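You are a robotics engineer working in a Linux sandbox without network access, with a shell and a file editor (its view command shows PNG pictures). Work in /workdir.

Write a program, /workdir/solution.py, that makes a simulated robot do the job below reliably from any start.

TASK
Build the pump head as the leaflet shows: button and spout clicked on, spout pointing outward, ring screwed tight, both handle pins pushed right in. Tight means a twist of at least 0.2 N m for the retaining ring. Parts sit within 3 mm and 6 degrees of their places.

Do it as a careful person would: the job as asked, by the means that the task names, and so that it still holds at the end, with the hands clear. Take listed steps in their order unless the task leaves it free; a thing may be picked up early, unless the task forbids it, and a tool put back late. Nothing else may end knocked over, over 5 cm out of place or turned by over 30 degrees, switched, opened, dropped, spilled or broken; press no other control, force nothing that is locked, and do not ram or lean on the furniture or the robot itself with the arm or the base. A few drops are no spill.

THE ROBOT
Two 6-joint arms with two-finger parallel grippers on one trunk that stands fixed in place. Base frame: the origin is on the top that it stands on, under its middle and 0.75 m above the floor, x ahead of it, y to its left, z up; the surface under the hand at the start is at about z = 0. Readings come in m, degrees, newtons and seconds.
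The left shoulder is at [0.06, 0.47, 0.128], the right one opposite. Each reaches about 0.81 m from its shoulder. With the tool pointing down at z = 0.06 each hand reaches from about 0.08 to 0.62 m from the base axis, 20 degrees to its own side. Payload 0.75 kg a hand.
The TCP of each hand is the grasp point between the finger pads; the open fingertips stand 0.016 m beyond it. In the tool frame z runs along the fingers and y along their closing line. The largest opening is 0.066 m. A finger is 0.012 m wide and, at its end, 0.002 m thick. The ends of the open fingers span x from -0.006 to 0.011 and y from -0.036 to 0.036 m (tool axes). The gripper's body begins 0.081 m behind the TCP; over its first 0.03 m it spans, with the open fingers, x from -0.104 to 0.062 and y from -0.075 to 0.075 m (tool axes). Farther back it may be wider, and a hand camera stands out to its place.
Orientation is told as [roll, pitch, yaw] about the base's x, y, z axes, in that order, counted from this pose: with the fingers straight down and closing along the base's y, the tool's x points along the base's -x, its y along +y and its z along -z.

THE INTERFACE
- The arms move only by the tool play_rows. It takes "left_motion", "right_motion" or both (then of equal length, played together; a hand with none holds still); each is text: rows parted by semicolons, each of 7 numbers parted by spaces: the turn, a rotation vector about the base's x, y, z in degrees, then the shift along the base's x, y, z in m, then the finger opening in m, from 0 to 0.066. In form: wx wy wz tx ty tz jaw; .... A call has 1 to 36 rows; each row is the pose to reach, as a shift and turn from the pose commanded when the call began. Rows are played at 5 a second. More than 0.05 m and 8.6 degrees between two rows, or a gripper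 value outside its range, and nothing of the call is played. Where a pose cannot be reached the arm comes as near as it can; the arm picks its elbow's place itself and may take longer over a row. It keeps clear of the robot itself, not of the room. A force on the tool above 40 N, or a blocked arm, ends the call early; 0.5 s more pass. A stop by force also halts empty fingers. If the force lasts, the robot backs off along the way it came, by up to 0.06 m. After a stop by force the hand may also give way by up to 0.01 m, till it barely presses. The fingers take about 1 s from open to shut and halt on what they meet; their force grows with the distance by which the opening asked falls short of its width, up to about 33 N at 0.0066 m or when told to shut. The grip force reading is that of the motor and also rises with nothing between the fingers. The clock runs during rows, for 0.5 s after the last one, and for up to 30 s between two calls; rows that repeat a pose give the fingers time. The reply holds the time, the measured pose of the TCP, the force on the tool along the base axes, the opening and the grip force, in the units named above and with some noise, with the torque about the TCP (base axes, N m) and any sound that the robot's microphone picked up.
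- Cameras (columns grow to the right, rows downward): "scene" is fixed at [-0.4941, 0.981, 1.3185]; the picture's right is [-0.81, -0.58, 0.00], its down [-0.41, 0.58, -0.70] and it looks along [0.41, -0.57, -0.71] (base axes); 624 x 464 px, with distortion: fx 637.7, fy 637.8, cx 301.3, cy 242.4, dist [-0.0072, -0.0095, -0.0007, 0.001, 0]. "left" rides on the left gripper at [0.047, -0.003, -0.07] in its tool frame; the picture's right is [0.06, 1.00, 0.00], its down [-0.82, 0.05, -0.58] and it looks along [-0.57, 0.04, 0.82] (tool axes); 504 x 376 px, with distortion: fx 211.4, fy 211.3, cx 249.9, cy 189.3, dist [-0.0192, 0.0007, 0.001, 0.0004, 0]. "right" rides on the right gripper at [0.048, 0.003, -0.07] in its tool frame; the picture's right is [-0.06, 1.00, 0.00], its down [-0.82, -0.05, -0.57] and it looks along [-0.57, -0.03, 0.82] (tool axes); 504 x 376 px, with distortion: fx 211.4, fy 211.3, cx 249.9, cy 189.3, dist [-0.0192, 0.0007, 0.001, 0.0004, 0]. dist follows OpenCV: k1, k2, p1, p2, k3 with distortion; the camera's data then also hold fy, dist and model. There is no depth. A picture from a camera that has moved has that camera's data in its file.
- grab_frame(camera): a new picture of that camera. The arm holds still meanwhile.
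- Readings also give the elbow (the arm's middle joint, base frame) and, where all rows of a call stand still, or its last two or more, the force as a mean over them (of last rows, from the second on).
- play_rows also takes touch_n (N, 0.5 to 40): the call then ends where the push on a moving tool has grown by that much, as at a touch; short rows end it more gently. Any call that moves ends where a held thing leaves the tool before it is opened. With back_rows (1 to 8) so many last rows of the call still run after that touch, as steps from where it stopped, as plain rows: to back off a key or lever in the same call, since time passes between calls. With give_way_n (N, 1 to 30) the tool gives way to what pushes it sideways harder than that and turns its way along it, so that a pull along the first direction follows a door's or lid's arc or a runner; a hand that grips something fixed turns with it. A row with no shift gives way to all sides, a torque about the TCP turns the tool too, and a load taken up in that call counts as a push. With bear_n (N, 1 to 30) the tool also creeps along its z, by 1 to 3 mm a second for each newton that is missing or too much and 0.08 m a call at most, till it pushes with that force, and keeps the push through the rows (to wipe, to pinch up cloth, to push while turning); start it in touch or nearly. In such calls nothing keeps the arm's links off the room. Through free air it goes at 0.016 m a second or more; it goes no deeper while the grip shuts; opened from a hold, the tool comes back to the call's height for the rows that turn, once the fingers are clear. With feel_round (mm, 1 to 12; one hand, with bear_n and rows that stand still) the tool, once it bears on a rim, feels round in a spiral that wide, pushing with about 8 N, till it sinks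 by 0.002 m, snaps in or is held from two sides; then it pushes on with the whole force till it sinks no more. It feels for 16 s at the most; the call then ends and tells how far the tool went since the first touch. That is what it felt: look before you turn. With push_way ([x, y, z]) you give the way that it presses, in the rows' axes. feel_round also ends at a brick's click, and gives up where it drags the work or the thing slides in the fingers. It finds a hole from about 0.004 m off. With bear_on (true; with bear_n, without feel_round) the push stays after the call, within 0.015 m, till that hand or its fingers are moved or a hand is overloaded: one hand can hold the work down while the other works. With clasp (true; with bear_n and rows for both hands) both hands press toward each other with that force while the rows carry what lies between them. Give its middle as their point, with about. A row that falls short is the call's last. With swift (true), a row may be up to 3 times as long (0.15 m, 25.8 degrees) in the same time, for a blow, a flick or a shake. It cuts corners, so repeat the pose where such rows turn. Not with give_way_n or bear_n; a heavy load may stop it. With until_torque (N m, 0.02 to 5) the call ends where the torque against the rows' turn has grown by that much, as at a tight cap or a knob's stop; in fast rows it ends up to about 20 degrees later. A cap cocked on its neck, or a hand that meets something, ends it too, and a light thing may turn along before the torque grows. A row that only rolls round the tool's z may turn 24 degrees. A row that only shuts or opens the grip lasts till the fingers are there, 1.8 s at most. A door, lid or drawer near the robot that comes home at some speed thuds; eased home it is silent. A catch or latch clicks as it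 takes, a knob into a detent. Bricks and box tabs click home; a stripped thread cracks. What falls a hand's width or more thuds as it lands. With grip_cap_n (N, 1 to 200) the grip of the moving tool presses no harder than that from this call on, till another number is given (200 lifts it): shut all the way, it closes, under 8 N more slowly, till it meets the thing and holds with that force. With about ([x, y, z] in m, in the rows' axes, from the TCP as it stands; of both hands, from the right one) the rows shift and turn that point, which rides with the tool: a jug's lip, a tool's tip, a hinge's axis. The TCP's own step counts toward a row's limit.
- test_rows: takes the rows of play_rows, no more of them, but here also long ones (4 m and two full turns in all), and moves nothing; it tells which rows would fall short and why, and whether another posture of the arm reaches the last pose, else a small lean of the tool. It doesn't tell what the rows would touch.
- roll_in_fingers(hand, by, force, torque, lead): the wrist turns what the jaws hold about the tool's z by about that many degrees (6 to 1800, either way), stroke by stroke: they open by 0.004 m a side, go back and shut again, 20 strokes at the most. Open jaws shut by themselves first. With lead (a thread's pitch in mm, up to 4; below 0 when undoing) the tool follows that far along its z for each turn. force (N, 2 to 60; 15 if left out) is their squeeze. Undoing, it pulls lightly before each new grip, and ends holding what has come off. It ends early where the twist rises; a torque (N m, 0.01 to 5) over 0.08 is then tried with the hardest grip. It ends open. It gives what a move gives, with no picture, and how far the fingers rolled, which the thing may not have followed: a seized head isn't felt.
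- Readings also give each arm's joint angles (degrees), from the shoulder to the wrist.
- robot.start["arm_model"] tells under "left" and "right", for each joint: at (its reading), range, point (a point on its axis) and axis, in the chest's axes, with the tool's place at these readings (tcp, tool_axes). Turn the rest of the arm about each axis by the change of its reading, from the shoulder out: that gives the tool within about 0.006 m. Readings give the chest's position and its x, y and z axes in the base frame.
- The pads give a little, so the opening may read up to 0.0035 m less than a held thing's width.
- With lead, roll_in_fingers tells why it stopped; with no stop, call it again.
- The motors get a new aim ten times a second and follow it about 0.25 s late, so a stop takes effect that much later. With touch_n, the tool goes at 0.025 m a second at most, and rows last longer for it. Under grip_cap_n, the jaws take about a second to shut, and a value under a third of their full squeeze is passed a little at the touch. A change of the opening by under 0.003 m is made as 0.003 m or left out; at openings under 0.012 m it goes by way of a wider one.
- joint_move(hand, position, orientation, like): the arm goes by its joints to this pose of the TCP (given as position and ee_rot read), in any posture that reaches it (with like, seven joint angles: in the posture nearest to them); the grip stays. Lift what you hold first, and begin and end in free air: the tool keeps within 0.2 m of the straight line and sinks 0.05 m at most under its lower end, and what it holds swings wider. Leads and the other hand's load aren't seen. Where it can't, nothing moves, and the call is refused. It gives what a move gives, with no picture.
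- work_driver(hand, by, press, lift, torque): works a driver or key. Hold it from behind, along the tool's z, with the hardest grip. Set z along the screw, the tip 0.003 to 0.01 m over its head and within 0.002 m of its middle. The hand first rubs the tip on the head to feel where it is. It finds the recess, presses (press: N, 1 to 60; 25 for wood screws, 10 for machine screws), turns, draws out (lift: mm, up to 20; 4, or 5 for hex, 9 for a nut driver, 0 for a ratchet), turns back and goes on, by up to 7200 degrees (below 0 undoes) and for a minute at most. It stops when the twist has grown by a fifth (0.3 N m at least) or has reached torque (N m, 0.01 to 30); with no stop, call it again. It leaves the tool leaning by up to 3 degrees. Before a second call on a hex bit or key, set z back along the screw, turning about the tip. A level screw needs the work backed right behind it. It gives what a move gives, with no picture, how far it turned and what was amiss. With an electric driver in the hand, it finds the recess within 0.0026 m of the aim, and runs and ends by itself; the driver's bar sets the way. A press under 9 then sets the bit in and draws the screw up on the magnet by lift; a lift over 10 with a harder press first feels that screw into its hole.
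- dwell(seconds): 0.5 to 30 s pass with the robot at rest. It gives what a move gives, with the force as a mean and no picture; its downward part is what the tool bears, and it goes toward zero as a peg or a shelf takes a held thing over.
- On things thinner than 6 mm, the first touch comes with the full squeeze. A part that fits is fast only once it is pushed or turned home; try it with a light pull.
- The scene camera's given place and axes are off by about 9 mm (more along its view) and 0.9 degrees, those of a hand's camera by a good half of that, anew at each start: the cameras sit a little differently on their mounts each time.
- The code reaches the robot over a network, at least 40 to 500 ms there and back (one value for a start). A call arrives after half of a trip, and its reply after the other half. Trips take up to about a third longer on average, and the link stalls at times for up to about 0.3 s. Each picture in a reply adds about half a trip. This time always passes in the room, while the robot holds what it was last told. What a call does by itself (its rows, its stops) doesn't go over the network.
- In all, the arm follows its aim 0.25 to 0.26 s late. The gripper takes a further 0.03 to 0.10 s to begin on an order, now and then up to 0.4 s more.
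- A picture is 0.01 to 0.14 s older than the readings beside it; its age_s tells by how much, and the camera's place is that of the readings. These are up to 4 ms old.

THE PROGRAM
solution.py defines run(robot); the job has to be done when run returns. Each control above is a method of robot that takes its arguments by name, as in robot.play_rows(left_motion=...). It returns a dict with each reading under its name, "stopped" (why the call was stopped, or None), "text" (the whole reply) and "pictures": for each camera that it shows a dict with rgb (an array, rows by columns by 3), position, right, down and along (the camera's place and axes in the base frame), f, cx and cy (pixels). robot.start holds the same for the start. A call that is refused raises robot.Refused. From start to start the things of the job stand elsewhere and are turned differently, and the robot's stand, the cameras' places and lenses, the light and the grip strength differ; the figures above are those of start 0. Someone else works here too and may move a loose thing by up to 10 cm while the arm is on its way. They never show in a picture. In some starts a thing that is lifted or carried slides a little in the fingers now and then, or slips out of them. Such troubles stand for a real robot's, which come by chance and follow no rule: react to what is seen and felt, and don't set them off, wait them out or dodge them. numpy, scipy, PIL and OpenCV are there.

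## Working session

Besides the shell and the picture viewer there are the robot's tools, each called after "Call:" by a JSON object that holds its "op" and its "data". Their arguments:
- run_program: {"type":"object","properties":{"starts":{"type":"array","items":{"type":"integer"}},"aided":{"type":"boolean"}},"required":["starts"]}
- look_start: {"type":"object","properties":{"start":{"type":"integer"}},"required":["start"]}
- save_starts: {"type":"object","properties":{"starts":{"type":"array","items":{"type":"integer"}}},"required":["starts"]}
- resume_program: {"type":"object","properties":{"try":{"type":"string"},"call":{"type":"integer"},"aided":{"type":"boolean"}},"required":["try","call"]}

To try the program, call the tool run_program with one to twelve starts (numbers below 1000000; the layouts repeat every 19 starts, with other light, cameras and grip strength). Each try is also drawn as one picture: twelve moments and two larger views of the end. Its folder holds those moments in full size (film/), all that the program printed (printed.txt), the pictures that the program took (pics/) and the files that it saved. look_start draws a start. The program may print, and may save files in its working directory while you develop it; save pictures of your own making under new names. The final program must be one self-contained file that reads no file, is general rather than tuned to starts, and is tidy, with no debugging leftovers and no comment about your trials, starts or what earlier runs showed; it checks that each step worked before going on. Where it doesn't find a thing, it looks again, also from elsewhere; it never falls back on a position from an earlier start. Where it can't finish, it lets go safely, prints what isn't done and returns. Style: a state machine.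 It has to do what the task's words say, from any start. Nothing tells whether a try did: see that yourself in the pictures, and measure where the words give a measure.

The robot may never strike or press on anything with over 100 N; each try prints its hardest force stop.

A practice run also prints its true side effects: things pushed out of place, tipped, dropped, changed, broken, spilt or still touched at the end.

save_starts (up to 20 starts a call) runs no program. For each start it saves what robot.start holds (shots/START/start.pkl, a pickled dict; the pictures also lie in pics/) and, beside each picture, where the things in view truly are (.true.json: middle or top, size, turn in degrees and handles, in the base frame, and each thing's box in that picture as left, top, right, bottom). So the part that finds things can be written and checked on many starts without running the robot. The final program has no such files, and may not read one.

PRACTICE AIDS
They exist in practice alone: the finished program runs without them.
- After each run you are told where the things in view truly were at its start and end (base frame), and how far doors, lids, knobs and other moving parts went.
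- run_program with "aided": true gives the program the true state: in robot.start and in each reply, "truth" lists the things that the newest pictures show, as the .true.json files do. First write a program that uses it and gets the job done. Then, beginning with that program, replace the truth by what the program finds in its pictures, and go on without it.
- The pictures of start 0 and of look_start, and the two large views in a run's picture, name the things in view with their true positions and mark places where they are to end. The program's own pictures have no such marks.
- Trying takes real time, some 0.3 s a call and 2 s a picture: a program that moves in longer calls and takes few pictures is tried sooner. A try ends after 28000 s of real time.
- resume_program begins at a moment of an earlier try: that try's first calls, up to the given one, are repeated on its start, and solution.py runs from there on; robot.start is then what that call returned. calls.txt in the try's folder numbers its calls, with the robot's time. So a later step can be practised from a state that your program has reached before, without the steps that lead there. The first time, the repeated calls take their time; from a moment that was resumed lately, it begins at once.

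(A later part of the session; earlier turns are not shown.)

```bash
cd /workdir; cat src/55_search.py src/60_kinematics.py src/65_eye.py
```

```text
# ------------------------------------------------------------------------------------ finding the parts

SOLID = 0.15                                                 # the weight of a thing's area against its edges
LAYERS = (4 + 8 * np.arange(7)) * MM
UPSIDE_DOWN, ON_SIDE = turn(EX, 180), turn(EY, 90)
RESTS = {                                                    # the ways in which each part can lie
    'tray': [np.eye(4)], 'housing': [np.eye(4)], 'handle': [np.eye(4)],
    'bellows': [np.eye(4), ON_SIDE, turn(EY, 156)], 'ring': [np.eye(4), UPSIDE_DOWN],
    'button': [np.eye(4), UPSIDE_DOWN], 'valve': [np.eye(4), UPSIDE_DOWN, turn(EY, 73), turn(EY, 99)],
    'pin': [ON_SIDE, turn(EY, 80), UPSIDE_DOWN], 'spout': [np.eye(4), turn(EX, 90), turn(EX, -90)],
    'spring': [np.eye(4), ON_SIDE],
}
CRADLES = {                                                  # where the tray is shaped to hold a part
    'pin': [shift(36, y, 16) @ turn(EX, 90) for y in (-46.5, 28.5)], 'valve': [shift(-35, -75, 9)],
    'spout': [shift(-12, 65, 10.5) @ turn(EZ, 180)], 'spring': [shift(-35, -10, 8)],
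}
ROBOT = [(0, 0, 0.05), (0.045, 0.47, 0.105), (0.045, -0.47, 0.105)]   # its three feet: x, y, radius
ROUND = {'valve', 'spring', 'bellows', 'button', 'ring', 'pin'}


class Thing(Node):
    """The tray or a part, where it was last seen."""

    def __init__(self, kind, M=np.eye(4), shape=None):
        super().__init__(M)
        self.kind, self.shape, self.score = kind, shape or SHAPES[kind], 0.0
        self.lost, self.searches = True, 0

    def centre(self):
        return apply(self.value, self.shape.centre)

    def dots(self):
        return apply(self.value, self.shape.dots)

    def spun(self, degrees):
        """Its pose if it were turned about the upright through its middle."""
        middle = self.value[:3, 3] if self.kind == 'housing' else self.centre()
        return pose(p=middle) @ turn(EZ, degrees) @ pose(p=-middle) @ self.value

    def lowest(self):
        return apply(self.value, self.shape.corners)[:, 2].min()

    def resting(self, loose=10):
        """The tie that keeps it near where it is, and level on the mat if it stands there on a flat side."""
        level = pose(exp_turn(np.cross(self.value[:3, 2], EZ) * np.sign(self.value[2, 2]))) @ self.value
        level[:3, 3] = self.value[:3, 3]
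        if abs(self.value[2, 2]) < 0.99 or self.kind == 'spout':
            return tie(self, self.value.copy(), [loose, loose, 4, 8, 8, 15])
        on_mat = self.lowest() < (15 if self.shape.radius > 0.04 else 4) * MM
        level[2, 3] -= apply(level, self.shape.corners)[:, 2].min() * on_mat
        return tie(self, level, [loose, loose, 0.7 if on_mat else 4, 0.4, 0.4, 15])


def cells(points):
    """The rows and columns of the plan's cells under some points."""
    index = np.round((points[..., :2] - PLAN[0, 0]) / CELL).astype(int)
    return tuple(np.moveaxis(np.clip(index, 0, np.array(PLAN.shape[:2]) - 1), -1, 0))


def disc(radius):
    return cv2.getStructuringElement(cv2.MORPH_ELLIPSE, (2 * int(radius / CELL) + 1,) * 2)


def footprint(thing):
    """1 in the plan's cells under a thing, else 0."""
    outline = cv2.convexHull(np.stack(cells(apply(thing.value, thing.shape.corners))[::-1], 1).astype(np.int32))
    return cv2.fillConvexPoly(np.zeros(PLAN.shape[:2], np.uint8), outline, 1)


def layers(views, paints, known, heights=LAYERS):
    """How well each cell of each layer suits each of the paints, by all views in which no known thing hides it."""
    total = np.zeros((len(heights),) + PLAN.shape[:2] + (len(paints) + 1,), np.float32)
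    for view in views:
        C = inverse(view.camera.value)
        hiding = [t.shape.triangles(C @ t.value)[(t.shape.paint == PAINTS.index('white')) | (t.kind != 'tray')]
                  for t in known]
        weight = view.beside(np.vstack([view.covers] + hiding)) * ramp(view.steepness(), 0.45, 1) ** 2
        image = np.dstack([view.paints()[..., paints] * weight[..., None], 255 * weight])
        for layer, height in zip(total, heights):
            layer += view.plan(image, height)
    return (total[..., :-1] + 3) / (total[..., -1:] + 10)


def open_ground(views, known):
    """1 in the cells that are not under the robot, the leaflet or anything else large and unknown."""
    blocked = (layers(views, [PAINTS.index('green')], [], [0])[0, ..., 0] < 0.5).astype(np.uint8)
    for thing in known:
        blocked &= 1 - footprint(thing)
    blocked = cv2.morphologyEx(blocked, cv2.MORPH_OPEN, np.ones((61, 61), np.uint8))
    for x, y, radius in ROBOT:
        blocked[np.hypot(*(PLAN - [x, y]).T).T < radius] = 1
    return 1 - blocked


def guesses(kind, views, known, allowed):
    """For each way to lie, the poses at which a part's paints best fill its shape and end at its outline."""
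    shape = SHAPES[kind]
    paints, paint = np.unique(shape.paint[shape.dot_face], return_inverse=True)
    volume = layers(views, paints, known)
    steps = np.array(volume.strides) // volume.itemsize
    likely = (volume[..., np.bincount(paint).argmax()] > 0.35).any(0).astype(np.uint8)
    places = cv2.dilate(likely, disc(0.04 if kind in ('handle', 'ring', 'spout') else 0.01)) & allowed
    stride = 4 if kind == 'tray' else 2 if shape.radius > 0.02 else 1
    rows, columns = np.array(np.nonzero(places[::stride, ::stride])) * stride
    raised = sum((footprint(t)[rows, columns] for t in known if t.kind == 'tray'), 0 * rows)
    spots = np.c_[PLAN[rows, columns], raised * 8 * MM]
    flat = np.c_[raised, rows, columns] @ steps[:3]
    for rest in RESTS[kind] if len(rows) else []:
        spins, poses, scores = 1 if kind in ROUND and abs(rest[2, 2]) > 0.99 else 24, [], []
        for yaw in np.arange(spins) * 360 / spins:
            M = turn(EZ, yaw) @ rest
            M[:3, 3] = -apply(M, shape.centre) * [1, 1, 0] - apply(M, shape.corners)[:, 2].min() * EZ
            inner = apply(M, shape.dots)
            halo = inner + 9 * MM * unit(shape.normals[shape.dot_face] @ M[:3, :3].T * [1, 1, 0])
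            clear = shape.few[cKDTree(inner[:, :2]).query(halo[shape.few, :2])[0] > 7 * MM]
            filled = []
            for points, k in ((inner, shape.few), (halo, clear)):
                layer = np.abs(points[k, 2:] - LAYERS[:-1]).argmin(1)
                offsets = np.c_[layer, np.round(points[k, :2] / CELL).astype(int), paint[k]] @ steps
                filled.append(volume.take(flat[:, None] + offsets, mode='clip').mean(1))
            poses.append(M)
            scores.append(filled[0] - 0.8 * filled[1])
        scores, yaws = np.array(scores), np.arange(spins) * 360 / spins
        for _ in range(6 if spins == 1 or shape.radius > 0.04 else 14):
            i, j = np.unravel_index(scores.argmax(), scores.shape)
            yield scores[i, j], pose(p=spots[j]) @ poses[i]
            alike = abs((yaws - yaws[i] + 180) % 360 - 180) < 25
            scores[np.ix_(alike, np.linalg.norm(spots - spots[j], axis=1) < 0.6 * shape.radius)] = -1


def find(sought, views, known, allowed, hints=()):
    """The likeliest place of a thing, tried against the pictures' edges; None if there is none."""
    kind = sought.kind
    free = allowed * np.prod([1 - footprint(t) for t in known if t.kind not in ('tray', 'handle')], 0, np.uint8)
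    trials = [(0.2 * filling - 0.08 * (kind != 'spout' and abs(M[2, 2] - RESTS[kind][0][2, 2]) > 0.3), M)
              for filling, M in guesses(kind, views, known, free)]
    trials += [(0.15, tray.value @ M) for tray in known if tray.kind == 'tray' for M in CRADLES.get(kind, [])]
    trials += [(0.05, M) for M in hints]
    tried, fitted = [], []
    for liking, M in trials:
        thing = Thing(kind, M, sought.shape)
        sights = sights_of(thing, views, known)
        if sights and all(t.kind != kind or np.linalg.norm(t.centre() - thing.centre()) > 0.012 for t in known):
            shifts = grid((6, 1.5), (6, 1.5), (3 * (kind in ('pin', 'spout')), 3)) * MM
            tried.append((slide(sights, [M], shifts) + liking, liking, sights))
    for _, liking, sights in sorted(tried, key=lambda t: -t[0])[:6]:
        thing = sights[0].node
        tilt, low = angle(thing.value[:3, 2], EZ), thing.lowest() * (thing.lowest() > 14 * MM)
        adjust(sights, [thing.resting()], (5, 3, 2))
        thing.score = mean_score(sights)
        odd = ramp(abs(thing.lowest() - low - 5 * MM) / MM, 6.5, 12) + ramp(abs(angle(thing.value[:3, 2], EZ) - tilt), 12, 22)
        fitted.append((thing.score + liking - 0.3 * odd, thing))
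        thing.notes = 0, fitted[-1][0]
    find.last = [t for _, t in sorted(fitted, key=lambda t: -t[0])]
    return max(fitted, key=lambda t: t[0])[1] if fitted else None


def fixed(node):
    return Node(node.value, free=False)


def sights_of(thing, views, others, most=4):
    """The sights of a thing in the nearest views that show it, followed by those of what may cover it there."""
    def seen(view):
        uv = view.project(apply(inverse(view.camera.value), thing.dots()[thing.shape.few]))
        return sample(view.free, uv[None]).mean() / np.linalg.norm(view.camera.value[:3, 3] - thing.centre())

    views = sorted((view for view in views if seen(view) > 1), key=lambda view: -seen(view))[:most]
    near = [t for t in others if t is not thing and np.linalg.norm(t.centre() - thing.centre()) < 0.1 + t.shape.radius]
    return [Sight(view, t.shape, t, weight=float(t is thing), camera=fixed(view.camera))
            for t in [thing] + near for view in views]


def slide(sights, poses, shifts, riders=(), blur=1.5):
    """Puts the first sight's node at the pose and shift that the pictures support best; returns that support.

    Other nodes may ride along with the shift."""
    node, best = sights[0].node, (-np.inf, None, None)
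    for node.value in poses:
        support, count = np.zeros(len(shifts)), 10
        for sight, others in covering(sights):
            way = (sight.node in [node, *riders]) - (sight.camera in riders)
            if way:
                M, moves = sight.pose(), way * shifts @ sight.camera.value[:3, :3]
                directions, (dots, _), k = sight.trace(others, spacing=4), sight.upper_dots(others, 60), sight.clear
                if sight.trust[k].sum():
                    edges = apply(M, sight.points[k]), directions[k] @ M[:3, :3].T
                    support += sight.view.support(*edges, moves, blur) @ sight.trust[k]
                    count += sight.trust[k].sum()
                    if len(dots):
                        support += SOLID * sight.trust[k].sum() * (sight.view.solid(dots + moves[:, None]).mean(1) - 1)
        best = max(best, (support.max() / count, node.value, pose(p=shifts[support.argmax()])), key=first)
    node.value = best[1]
    for moved in [node, *riders]:
        moved.value = best[2] @ moved.value
    return best[0]


def orient(sights):
    """Turns the pump about its axis till the upper faces of all that juts out of it lie least on bare mat."""
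    pump, scores = sights[0].node, np.zeros(120)
    shape, poses = pump.shape, [pump.value @ turn(EZ, 3 * k) for k in range(len(scores))]
    dots = shape.dots[(shape.normals[shape.dot_face, 2] > 0.5) & (np.hypot(*shape.dots[:, :2].T) > 57 * MM)]
    for sight, others in covering(sights):
        for k, M in enumerate(inverse(sight.camera.value) @ poses):
            points = apply(M, dots)
            seen = sight.view.shows(points, [shape.triangles(M), *others])
            scores[k] += sight.view.solid(points[None])[0] @ seen
    pump.value = poses[scores.argmax()]
    return scores


def bundle(views, things, reaches=(5, 3, 2)):
    """Fits the things, the cameras and the joints' errors to all views at once."""
    sights = []
    for view, thing in itertools.product(views, things):
        centre = apply(inverse(view.camera.value), thing.centre())
        if np.linalg.norm(centre) < 0.45 and angle(centre, EZ) < 62:
            sights.append(Sight(view, thing.shape, thing))
    eyes = dict.fromkeys(view.eye for view in views)
    ties = [view.eye.hold(view, [0.7, 0.7, 0.7, 0.12, 0.12, 0.12]) for view in views]
    ties += [eye.usual_errors() for eye in eyes] + [thing.resting(30) for thing in things]
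    ties += [tie(eye.mount, eye.fingers_mount, [0.3, 0.3, 0.5, 0.25, 0.25, 0.25]) for eye in eyes]
    adjust(sights, ties, reaches)
    return mean_score(sights)
# ----------------------------------------------------------------------------------------- kinematics

SIDES = {'left': 1, 'right': -1}
SHOULDER = np.array([0.06, 0.47, 0.128])
UPPER_ARM, UPPER_BEND, FOREARM, HAND = 0.3059, 11.23 * DEG, 0.3, 0.1997
LOWEST = np.array([-60, -60, 20, -100, 12, -168]) * DEG
HIGHEST = np.array([75.3, 66, 160, 100, 122, 168]) * DEG     # the first joint is held up by the robot's body
DOWN = pose(np.diag([-1.0, 1.0, -1.0]))


def about_y(a):
    c, s = np.cos(a), np.sin(a)
    return np.array([[c, 0, s], [0, 1, 0], [-s, 0, c]])


def about_z(a):
    c, s = np.cos(a), np.sin(a)
    return np.array([[c, -s, 0], [s, c, 0], [0, 0, 1]])


def forward(side, q):
    """The tool's pose at the joint angles q."""
    swing = about_z(-side * q[0])
    fore = swing @ about_y(q[1] + q[2])
    R = fore @ about_z(-side * q[3]) @ about_y(q[4]) @ about_z(-side * q[5])
    elbow = SHOULDER * [1, side, 1] + UPPER_ARM * swing @ about_y(q[1] + UPPER_BEND)[:, 2]
    return pose(R, elbow + FOREARM * fore[:, 2] + HAND * R[:, 2])


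def backward(side, M):
    """The joint angles for one or many tool poses, the elbow up and the wrist bent down; NaN if out of reach."""
    x, y, z = (M[..., :3, 3] - HAND * M[..., :3, 2] - SHOULDER * [1, side, 1]).T
    cos = (x * x + y * y + z * z - UPPER_ARM ** 2 - FOREARM ** 2) / (2 * UPPER_ARM * FOREARM)
    swing, bend = np.arctan2(y, x), np.arccos(np.where(abs(cos) < 1, cos, np.nan))
    lift = np.arctan2(np.hypot(x, y), z) - np.arctan2(FOREARM * np.sin(bend), UPPER_ARM + FOREARM * cos)
    s, c, S, C = np.sin(swing), np.cos(swing), np.sin(lift + bend), np.cos(lift + bend)
    W = np.einsum('ij...,...jk->ik...', [[c * C, s * C, -S], [-s, c, 0 * s], [c * S, s * S, C]], M[..., :3, :3])
    return np.array([-side * swing, lift - UPPER_BEND, bend + UPPER_BEND, -side * np.arctan2(W[1, 2], W[0, 2]),
                     np.arccos(np.clip(W[2, 2], -1, 1)), -side * np.arctan2(W[2, 1], -W[2, 0])]).T


def levers(q):
    """How hard gravity loads the shoulder, the elbow, the forearm's roll and the wrist; 1 is about the most."""
    q = q.T
    upper, fore = np.sin(q[1] + UPPER_BEND), q[1] + q[2]
    hand = np.sin(fore) * np.cos(q[4]) + np.cos(fore) * np.sin(q[4]) * np.cos(q[3])
    elbow = 0.8 * np.sin(fore) + 0.2 * hand
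    roll = -np.sin(fore) * np.sin(q[4]) * np.sin(q[3])
    wrist = np.sin(fore) * np.cos(q[4]) * np.cos(q[3]) + np.cos(fore) * np.sin(q[4])
    return np.array([0 * roll, 0.6 * upper + 0.45 * elbow, elbow, roll, wrist, 0 * roll]).T


def polar(side, swing, reach, height, twist=0, lean=0):
    """A tool pose told from the shoulder: swung toward the middle, leaning outward, twisted about itself."""
    outward = pose(p=SHOULDER * [1, side, 0]) @ turn(EZ, -side * swing) @ shift(reach, 0, height)
    return outward @ turn(EY, -lean) @ turn(EZ, side * twist) @ DOWN


def jacobian(side, q, point=np.eye(4)):
    """How a pose that rides with the tool moves with each joint."""
    M = forward(side, q) @ point
    return np.array([gap(forward(side, q + step) @ point, M) / 1e-6 for step in np.eye(6) * 1e-6]).T
# ---------------------------------------------------------------------------------------- calibration

def read_pose(reading, name):
    R = Rotation.from_euler('xyz', reading[name + '_ee_rot'], degrees=True).as_matrix()
    return pose(R @ DOWN[:3, :3], reading[name + '_position'])


class Eye:
    """A hand camera with what is known of its mount and of how far its arm's joints are off their readings."""

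    def __init__(self, name, start):
        self.name, self.side = name, SIDES[name]
        self.given_mount = inverse(read_pose(start, name)) @ camera_pose(start['pictures'][name])
        self.mount, self.fingers_mount = Node(self.given_mount), self.given_mount
        self.errors = Numbers(np.zeros(10))

    def true_joints(self, q):
        return q + self.errors.value[:6] + np.r_[0, self.errors.value[6:], 0] * levers(q)

    def tool(self, q):
        """Where the tool truly is at the joint readings q."""
        return forward(self.side, self.true_joints(q))

    def view(self, picture, opening):
        view = View(picture)
        view.eye, view.opening = self, opening
        view.q = backward(self.side, camera_pose(picture) @ inverse(self.given_mount))
        view.camera = Node(self.camera(view.q))
        self.cover(view)
        return view

    def camera(self, q):
        return self.tool(q) @ self.mount.value

    def cover(self, view):
        view.cover(np.vstack([s.shape.triangles(s.pose()) for s in self.finger_sights(view)]))

    def finger_sights(self, view):
        def slim_part(points, contour):
            x, y, z = points.T / MM
            return contour & ((z > -32) | (z > -50) & (x < -10) & (abs(y) < 9))
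        return [Sight(view, shape, WORLD, shift(y=side * view.opening / 2), camera=self.mount, choose=slim_part)
                for side, shape in FINGERS.items()]

    def find_mount(self, views):
        """Finds how the camera sits on the hand from the fingers' outlines."""
        sights = [sight for view in views for sight in self.finger_sights(view)]
        for view in views:
            view.cover(np.zeros((0, 3, 3)))
        shifts, support = grid((13, 1), (13, 1), (13, 1.5)) * MM, 0
        for sight in sights:
            M, directions = sight.pose(), sight.trace([], spacing=6)
            k = sight.trust > 0
            support += sight.view.support(apply(M, sight.points[k]), directions[k] @ M[:3, :3].T, shifts, 2).mean(1)
        self.mount.value = self.mount.value @ pose(p=-shifts[support.argmax()])
        adjust(sights, [tie(self.mount, self.given_mount, [5, 5, 5, 0.35, 0.35, 0.35])], (5, 3, 2))
        self.fingers_mount = self.mount.value
        for view in views:
            self.cover(view)
        return mean_score(sights)

    def hold(self, view, sigma):
        """The tie that keeps a view's camera near where the arm's joints put it."""
        def misses():
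            return gap(view.camera.value @ inverse(self.mount.value), self.tool(view.q)) / (UNITS * sigma)
        return Tie([view.camera, self.errors, self.mount], misses)

    def usual_errors(self):
        return Tie([self.errors], lambda: self.errors.value / DEG / [1, 1, 1, 2.5, 1.8, 2.5, 0.4, 0.4, 0.3, 0.3])


def landmarks(views, reach, half=9):
    """Spots that look alike in the plans of two views: the views' numbers, the rays, how alike, whether bare mat."""
    size, found = half + reach, []
    plans = [view.plan(hues(view.tones()) * np.float32([0.4, 1.5, 1]), 0) for view in views]
    seen = [view.plan(view.free * (view.steepness() > 0.5), 0) for view in views]
    whole = [cv2.erode(mask, np.ones((2 * half - 3,) * 2, np.uint8)) for mask in seen]
    for i, plan in enumerate(plans):
        corner = sum(cv2.cornerMinEigenVal(channel, 11) for channel in cv2.split(plan)) * whole[i]
        peaks = (corner == cv2.dilate(corner, np.ones((13, 13)))) & (corner > 0)
        for r, c in np.argwhere(peaks[size:-size, size:-size]) + size:
            patch = plan[r - half:r + half + 1, c - half:c + half + 1]
            for j in (j for j in range(i + 1, len(views)) if seen[j][r, c]):
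                around = plans[j][r - size:r + size + 1, c - size:c + size + 1]
                _, alike, _, (dc, dr) = cv2.minMaxLoc(cv2.matchTemplate(around, patch, cv2.TM_CCOEFF_NORMED))
                r2, c2 = r + dr - reach, c + dc - reach
                if alike > 0.7 and 0 < min(dr, dc) and max(dr, dc) < 2 * reach and whole[j][r2, c2]:
                    ends = (i, PLAN[r, c]), (j, PLAN[r2, c2])
                    rays = [apply(inverse(views[k].camera.value), [*at, 0]) for k, at in ends]
                    found.append(((i, j), rays, alike, patch[..., 1].min() > 1.5 * MAT))
    return [np.array(column) for column in zip(*found)]


def line_up(views):
    """Finds the joints' errors: they have to bring each landmark to one place in all views."""
    eyes = list(dict.fromkeys(view.eye for view in views))

    def misses():
        cameras = np.array([view.eye.camera(view.q) for view in views])[which] / MM
        slope = np.einsum('nkij,nkj->nki', cameras[..., :3, :3], rays)
        slope = slope[..., :2] / slope[..., 2:]
        places = cameras[..., :2, 3] + slope * (np.where(bare, 0, 11)[:, None, None] - cameras[..., 2, 3:])
        apart, parallax = places[:, 0] - places[:, 1], np.where(bare, 0, 4)[:, None] * (slope[:, 0] - slope[:, 1])
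        rise = -np.sum(apart * parallax, 1) / (np.sum(parallax ** 2, 1) + 1)
        return np.c_[apart + rise[:, None] * parallax, rise]

    for reach, widths in ((28, (50, 35, 25, 18, 12, 9, 6)), (9, (8, 5, 3, 3))):
        which, rays, alike, bare = landmarks(views, reach)
        for width in widths:
            weights = np.sqrt(ramp(alike, 0.6, 0.9)) / (1 + np.sum(misses() ** 2, 1) / width ** 2) / min(width, 6)
            ties = [Tie([eye.errors for eye in eyes], lambda: (misses() * weights[:, None]).ravel())]
            solve([(t.nodes, t.slopes(), t.misses(), 1) for t in ties + [eye.usual_errors() for eye in eyes]])
        for view in views:
            view.camera.value = view.eye.camera(view.q)
    return np.sum(np.linalg.norm(misses(), axis=1) < 3), len(which)
```

```bash
cd /workdir; cat src/70_arm.py src/75_grips.py
```

```text
# ------------------------------------------------------------------------------------------- the arms

OPEN = 66
STIFFNESS = np.array([165, 265, 280, 52, 120, 20])            # N m for each radian that a joint is held back
JOINT_SETS = [3, 4, 5], [0, 3, 4, 5], [0, 2, 3, 4, 5], [0, 1, 3, 4, 5], [0, 1, 2, 3, 4, 5]   # the finest first


class Trouble(Exception):
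    """A step did not go as it should."""


class Lost(Trouble):
    """A thing is not where it was thought to be."""

    def __init__(self, thing):
        super().__init__(f'the {thing.kind} is not where it was')
        thing.lost = True


class Arm(Eye):
    """A soft arm. Its joints rest below their aim and stick, so each aim has to lead its joint."""

    def __init__(self, robot, name):
        super().__init__(name, robot.start)
        self.robot, self.other = robot, None
        self.load = self.grip = None                         # the thing in the hand and the grip on it
        self.taken = self.held = None                        # the grip's site in the tool's frame, when last sure and now
        self.asked, self.aim, self.clicks = OPEN, None, 0
        self.way_out = None                                  # while the hand is in a tight place: the pose to leave by
        self.read(robot.start)

    def read(self, reply):
        self.q = backward(self.side, read_pose(reply, self.name))
        self.opening = reply[self.name + '_gripper_width'] / MM
        self.force = np.array(reply.get(self.name + '_mean force') or reply[self.name + '_contact_force'])
        self.torque = np.array(reply[self.name + '_torque'])

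    def pose(self):
        return self.tool(self.q)

    def point(self):
        """The load's pose in the tool's frame."""
        return self.held @ inverse(self.grip.site)

    def dots(self):
        """Dots on the hand and its load."""
        dots = apply(self.pose(), hand_dots(round(self.opening)))
        return np.vstack([dots, apply(self.pose() @ self.point(), self.load.shape.dots[::5])]) if self.load else dots

    def load_box(self):
        """The box round the load in the tool's frame, in millimetres."""
        if self.load:
            corners = apply(self.point(), self.load.shape.corners) / MM
            return np.array([corners.min(0), corners.max(0)])

    def look(self, camera=None):
        """A new view, from where the joints put the camera or from where it is known to be."""
        view = self.view(self.robot.grab_frame(camera=self.name)['pictures'][self.name], self.opening)
        view.camera = camera or view.camera
        beside = hand(round(self.other.opening)).triangles(inverse(view.camera.value) @ self.other.pose())
        view.cover(np.vstack([view.covers, beside]))
        return view

    # ---- reach

    def readings(self, M):
        """The joint readings at which the tool truly stands at one or many poses, and their room in degrees."""
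        q = backward(self.side, M)
        q = 2 * q - self.true_joints(q)
        return q, np.minimum(q - LOWEST, HIGHEST - q) / DEG

    def joints(self, M):
        q, room = self.readings(M)
        return q if (room > 0).all() else None

    def strain(self, M):
        """How awkward one or many poses are, from 0 up; endless if out of reach."""
        q, room = self.readings(M)
        near_ends = ramp(room, np.array([4, 5, 35, 30, 15, 25]), 0) @ [2, 1, 3, 1, 1, 1]
        return np.where((room > [1, 1, 12, 2, 2, 2]).all(-1), near_ends + 0.5 * levers(q)[..., 1], np.inf)

    def raised(self, M, height):
        """The joint readings for the pose M, lifted till fingers and load are above a height, and leant if need be."""
        lowest = apply(M, np.vstack([TIP_Z * EZ, *([box_corners(self.load_box())] if self.load else [])]) * MM)[:, 2].min()
        outward = unit((M[:3, 3] - SHOULDER * [1, self.side, 1]) * [1, 1, 0])
        for lean in (0, 8, 16, 25, 35):
            q = self.joints(nudge(M, np.r_[EZ * max(0, height * MM - lowest), np.cross(outward, EZ) * lean * DEG]))
            if q is not None:
                return q

    # ---- orders

    def lead(self, q, way):
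        """How far the aim has to lie from q to move each joint one way (-1 or 1), or to leave it at rest (0)."""
        load = levers(q)
        sag = np.array([0, 0.16, 0, 0, 0, 0]) + load * [0, 1.7, 0.47, 0.31, 0.16, 0]
        stick = np.array([0.13, 0.47, 0.38, 0.13, 0.2, 0.14]) + abs(load) * [0, 0.94, 0, 0, 0, 0]
        return (way * stick - sag) * DEG

    def home(self, q):
        """Goes to some joint readings by an absolute order, after which the aim is known exactly."""
        aim = q + self.lead(q, 0)
        M = forward(self.side, aim)
        angles = Rotation.from_matrix(M[:3, :3] @ DOWN[:3, :3]).as_euler('xyz', degrees=True)
        self.note(self.robot.joint_move(hand=self.name, position=M[:3, 3].tolist(), orientation=angles.tolist()), aim)

    def rows(self, aims):
        start = forward(self.side, self.aim)
        steps = [gap(forward(self.side, q), start) for q in aims]
        return ';'.join('%.4f %.4f %.4f %.6f %.6f %.6f %.4f' % (*d[3:] / DEG, *d[:3], self.asked * MM) for d in steps)

    def play(self, aims, opening=None, others=None, **options):
        """Sends the aims as rows of one call, with the other arm's if there are any."""
        self.asked = self.asked if opening is None else min(opening, OPEN)
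        orders = {self: aims, self.other: others} if others else {self: aims}
        reply = self.robot.play_rows(**{arm.name + '_motion': arm.rows(a) for arm, a in orders.items()}, **options)
        self.other.read(reply)
        for arm, a in orders.items():
            arm.note(reply, a[-1])
        self.clicks += len(re.findall('snap|click', reply['text']))
        if self.load and ('left the tool' in str(reply['stopped']) or self.opening < 0.4 * self.grip.width):
            raise Lost(self.drop())
        if reply['stopped']:
            raise Trouble(f"the {self.name} arm was stopped: {reply['stopped']}")

    def note(self, reply, aim):
        self.read(reply)
        if reply['stopped']:
            self.aim = self.q.copy()
        elif re.search('out of reach|f[ae]ll short', reply['text']):
            self.aim = self.q + self.lead(self.q, 0)
        else:
            self.aim = np.array(aim)

    def drop(self):
        """Notes that the load has left the hand, and where; returns it."""
        thing, self.load = self.load, None
        thing.value = self.pose() @ self.point()
        return thing

    # ---- moves

    def step(self, change, rows=1):
        """Moves the joints by a small change and leaves them at rest."""
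        q, way = self.q, ways(change)
        aims = [q + change * k / rows + self.lead(q, way) for k in [*range(rows + 1), rows, rows]]
        self.play(aims + [q + change + self.lead(q, 0)])

    def settle(self, goal, tolerance, point=np.eye(4), tries=8):
        """Steps till a pose that rides with the tool is at the goal, within a tolerance along the goal's axes."""
        scale = np.kron(np.eye(2), goal[:3, :3].T) / (UNITS * tolerance)[:, None]
        extra = np.zeros(6)
        for _ in range(tries):
            miss = scale @ gap(goal, self.pose() @ point)
            if abs(miss).max() < 1:
                return
            slopes = scale @ jacobian(self.side, self.true_joints(self.q), point)
            for joints in JOINT_SETS:
                change = np.zeros(6)
                change[joints] = np.linalg.lstsq(slopes[:, joints], miss, rcond=None)[0]
                if abs(miss - slopes @ change).max() < 0.75:
                    break
            if abs(change).max() > 12 * DEG:
                raise Trouble(f'the {self.name} arm is far from its goal')
            before = self.q
            self.step(change + extra * ways(change), 1 + int(abs(change).max() / (2 * DEG)))
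            stuck = (change != 0) & (abs(self.q - before) < 0.04 * DEG)
            extra = np.where(stuck, np.minimum(extra + 0.07 * DEG, 0.3 * DEG), 0)

    def follow(self, path, opening=None, **options):
        """Plays a path of joint readings and leaves the joints at rest."""
        path = np.array([self.q, *path])
        way = ways(np.diff(path, axis=0))
        aims = [q + self.lead(q, w) for q, w in zip([*path, path[-1], path[-1]], [way[0], *way, way[-1], 0])]
        for part in np.array_split(aims, (len(aims) + 13) // 14):
            self.play(part, opening, **options)

    def swing(self, *corners, opening=None):
        """Goes through some joint readings, from each to the next on the shortest way of the joints."""
        self.follow(joint_path([self.q, *corners]), opening, swift=True)

    def line(self, M, opening=None, speed=15):
        """Goes to the pose M on a straight line, by up to speed mm a row."""
        start = self.pose()
        d = gap(M, start)
        rows = int(1.3 * max(np.linalg.norm(d[:3]) / MM / speed, np.linalg.norm(d[3:]) / DEG / 5)) + 1
        path, room = self.readings(np.array([nudge(start, d * f) for f in eased(rows)]))
        if not (room > -0.8).all():
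            raise Trouble(f'the {self.name} arm cannot reach there')
        self.follow(path, opening)

    def leave(self):
        """Goes straight out of a tight place."""
        M, self.way_out = self.way_out, None
        self.line(M, speed=8)

    def pushing(self, force, point):
        """Aims that build up a force (N, base axes) at a pose that rides with the tool, and keep it a while."""
        q, slopes = self.q, jacobian(self.side, self.true_joints(self.q), point)
        way = ways(np.linalg.solve(slopes, np.r_[unit(force) * 2 * MM, 0, 0, 0]))
        return [q + self.lead(q, way) + slopes[:3].T @ force / STIFFNESS * min(1, k / 5) for k in range(8)]

    def easing(self):
        """Aims that take all push off the tool."""
        return list(np.linspace(self.aim, self.q + self.lead(self.q, 0), 4)[1:])

    def fingers(self, opening):
        """Moves the fingers alone."""
        self.play([self.aim] * 3, opening)


def ways(change):
    return np.clip(change / (0.02 * DEG), -1, 1)


def joint_path(corners):
    """The rows of joint readings on a way through some corners, slower at each of them."""
    path = []
    for a, b in zip(corners, corners[1:]):
        turned = np.abs(b - a) / DEG
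        if turned.max() > 0.01:
            rows = int(max(turned @ [0.21, 0.21, 0.17, 0.08, 0.08, 0], turned.sum() / 11)) + 2
            path += [a + (b - a) * f for f in eased(rows)]
    return path or corners[-1:]


def eased(n):
    """n fractions of a way, with a soft start and a soft end."""
    t = np.arange(1, n + 1) / n
    return t - 0.6 * np.sin(2 * np.pi * t) / (2 * np.pi)
# ---------------------------------------------------------------------------------------------- grips

PAD_X, TIP_Z = 2.5, 16                                       # the middle and the end of the pads in the tool's frame
SPINS = np.arange(0, 360, 15)


class Grip:
    """A way to take a part: the pads close on a site whose z is a cylinder's axis, and reach past it by a depth."""

    def __init__(self, site, width, depth, spin=0, pitch=0, pad=PAD_X):
        self.site, self.width = site @ turn(EZ, spin), width
        self.held = shift(pad, 0, TIP_Z - depth) @ inverse(turn(EY, pitch) @ DOWN)       # the site in the tool's frame
        self.tool = self.site @ inverse(self.held)                                       # the tool in the part's frame
        self.wide = np.clip(width + 9, 13.5, OPEN)


def grips(site, width, depth, pitches=(0, 10, 20), spins=SPINS):
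    """Families of grips, pitched either way; those of one family differ only by a turn about the site's axis."""
    pitches = sorted({sign * pitch for pitch in pitches for sign in (1, -1)} - {-180})
    return [[Grip(site, width, depth, spin, pitch) for spin in spins] for pitch in pitches]


def singly(families):
    return [[grip] for family in families for grip in family]


def flanks(site, width, depth, spin=90, pitches=(90,)):
    """Grips from the flat sides of the spout."""
    return singly(grips(site, width, depth, pitches, [side + a for side in (spin, spin + 180) for a in (0, -12, 12)]))


FITTING = {                                                  # grips with which a part can go to its place
    'housing': grips(shift(z=50), 53.6, 3.5),
    'pump': grips(shift(z=60), 59.8, 6),
    'valve': grips(shift(z=29), 9.8, 4, (0, 10, 20, 30)),
    'spring': grips(shift(z=29), 23, 4, (0, 10, 20, 30)),
    'bellows': grips(shift(z=42.5), 11, 3.3),
    'button': grips(shift(z=11), 40, 5),
    'ring': grips(shift(z=11), 59.8, 6),
    'spout': singly(grips(shift(z=27), 16.8, 5, spins=(0, 180))),
    'handle': singly(grips(shift(-69.9, 0, 8), 12.6, 4.5, spins=(90, 270))),
    'pin': grips(shift(z=31), 12.6, 3, (65, 78, 90)),
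}
SHIFTING = {                                                 # grips with which it can be laid elsewhere or passed on
    'valve': grips(shift(z=5), 5.2, 2.3, (65, 90, 115, 180)) + grips(shift(z=26), 9.8, 3, (45, 75, 105)),
    'spring': grips(shift(z=7), 23, 4, (65, 90, 115)) + grips(shift(z=27), 23, 4, (45,)),
    'bellows': grips(shift(z=14), 47.8, 5, (65, 90, 115, 160, 180)) + grips(shift(z=28), 47.8, 4, (0, 30, 40, 48, 54)),
    'button': grips(shift(z=8), 41, 4, (135, 155, 180)) + grips(shift(z=11), 40, 4, (30, 40, 50)),
    'ring': grips(shift(z=8), 59.8, 4, (135, 155, 180)) + grips(shift(z=11), 59.8, 4, (30, 40, 50)),
    'spout': sum((flanks(shift(x, 0, 26.8) @ ON_SIDE, 8.6, 2.7) for x in (19, 26, 31)), [])
             + flanks(shift(45, 0, 15) @ turn(EY, -19), 8.6, 2.7) + flanks(shift(z=5), 9.4, 3)
             + flanks(shift(z=17.5) @ ON_SIDE, 35, 3),
    'handle': singly(grips(shift(-69.9, 0, 8), 12.6, 4, (35, 50), (90, 270)))
              + singly(sum((grips(shift(-30, y, 8), 12.6, 4, (0, 20, 40), (0, 180)) for y in (47.7, -47.7)), [])),
    'pin': grips(shift(z=31), 12.6, 4, (0, 45)) + grips(shift(z=7), 4.4, 2, (65, 90, 115, 180)),
}


def box_gap(points, box):
    return np.maximum(box[0] - points, points - box[1]).max(1)


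def box_corners(box):
    return np.array(list(itertools.product(*box.T)))


def clearance(M, dots, shut, opened, load=None, mat=0):
    """How many mm the hand at pose M, its fingers between two openings, keeps from the mat and from some dots."""
    boxes = [*HAND_BOXES] + ([] if load is None else [load])
    tips = box_corners(np.array([(-2, -opened / 2 - 2, TIP_Z), (8, opened / 2 + 2, TIP_Z)]))
    least = apply(M, np.vstack([tips, *map(box_corners, boxes)]) * MM)[:, 2].min() / MM - mat
    points = apply(inverse(M), dots) / MM
    x, y, back = points[:, 0], abs(points[:, 1]), TIP_Z - points[:, 2]
    fingers = np.max([-back, back - 97, 0.94 * (-2 - 0.36 * back - x), x - 8 - 0.2 * back,
                      0.92 * (y - opened / 2 - 2 - 0.43 * back), shut / 2 + 0.1 * back - y], 0)
    return min(gaps.min(initial=least) for gaps in [fingers] + [box_gap(points, box) for box in boxes])


def cramped(M, dots, grip, opened, mat=0):
    """The cost of the lack of room for a grip; endless if the hand would run into something."""
    room = clearance(M, dots, grip.width, opened, mat=mat)
    return 2 * ramp(room, 7, 0) ** 2 + 3 * ramp(room, 0.5, -1) if room > -1 else np.inf
```

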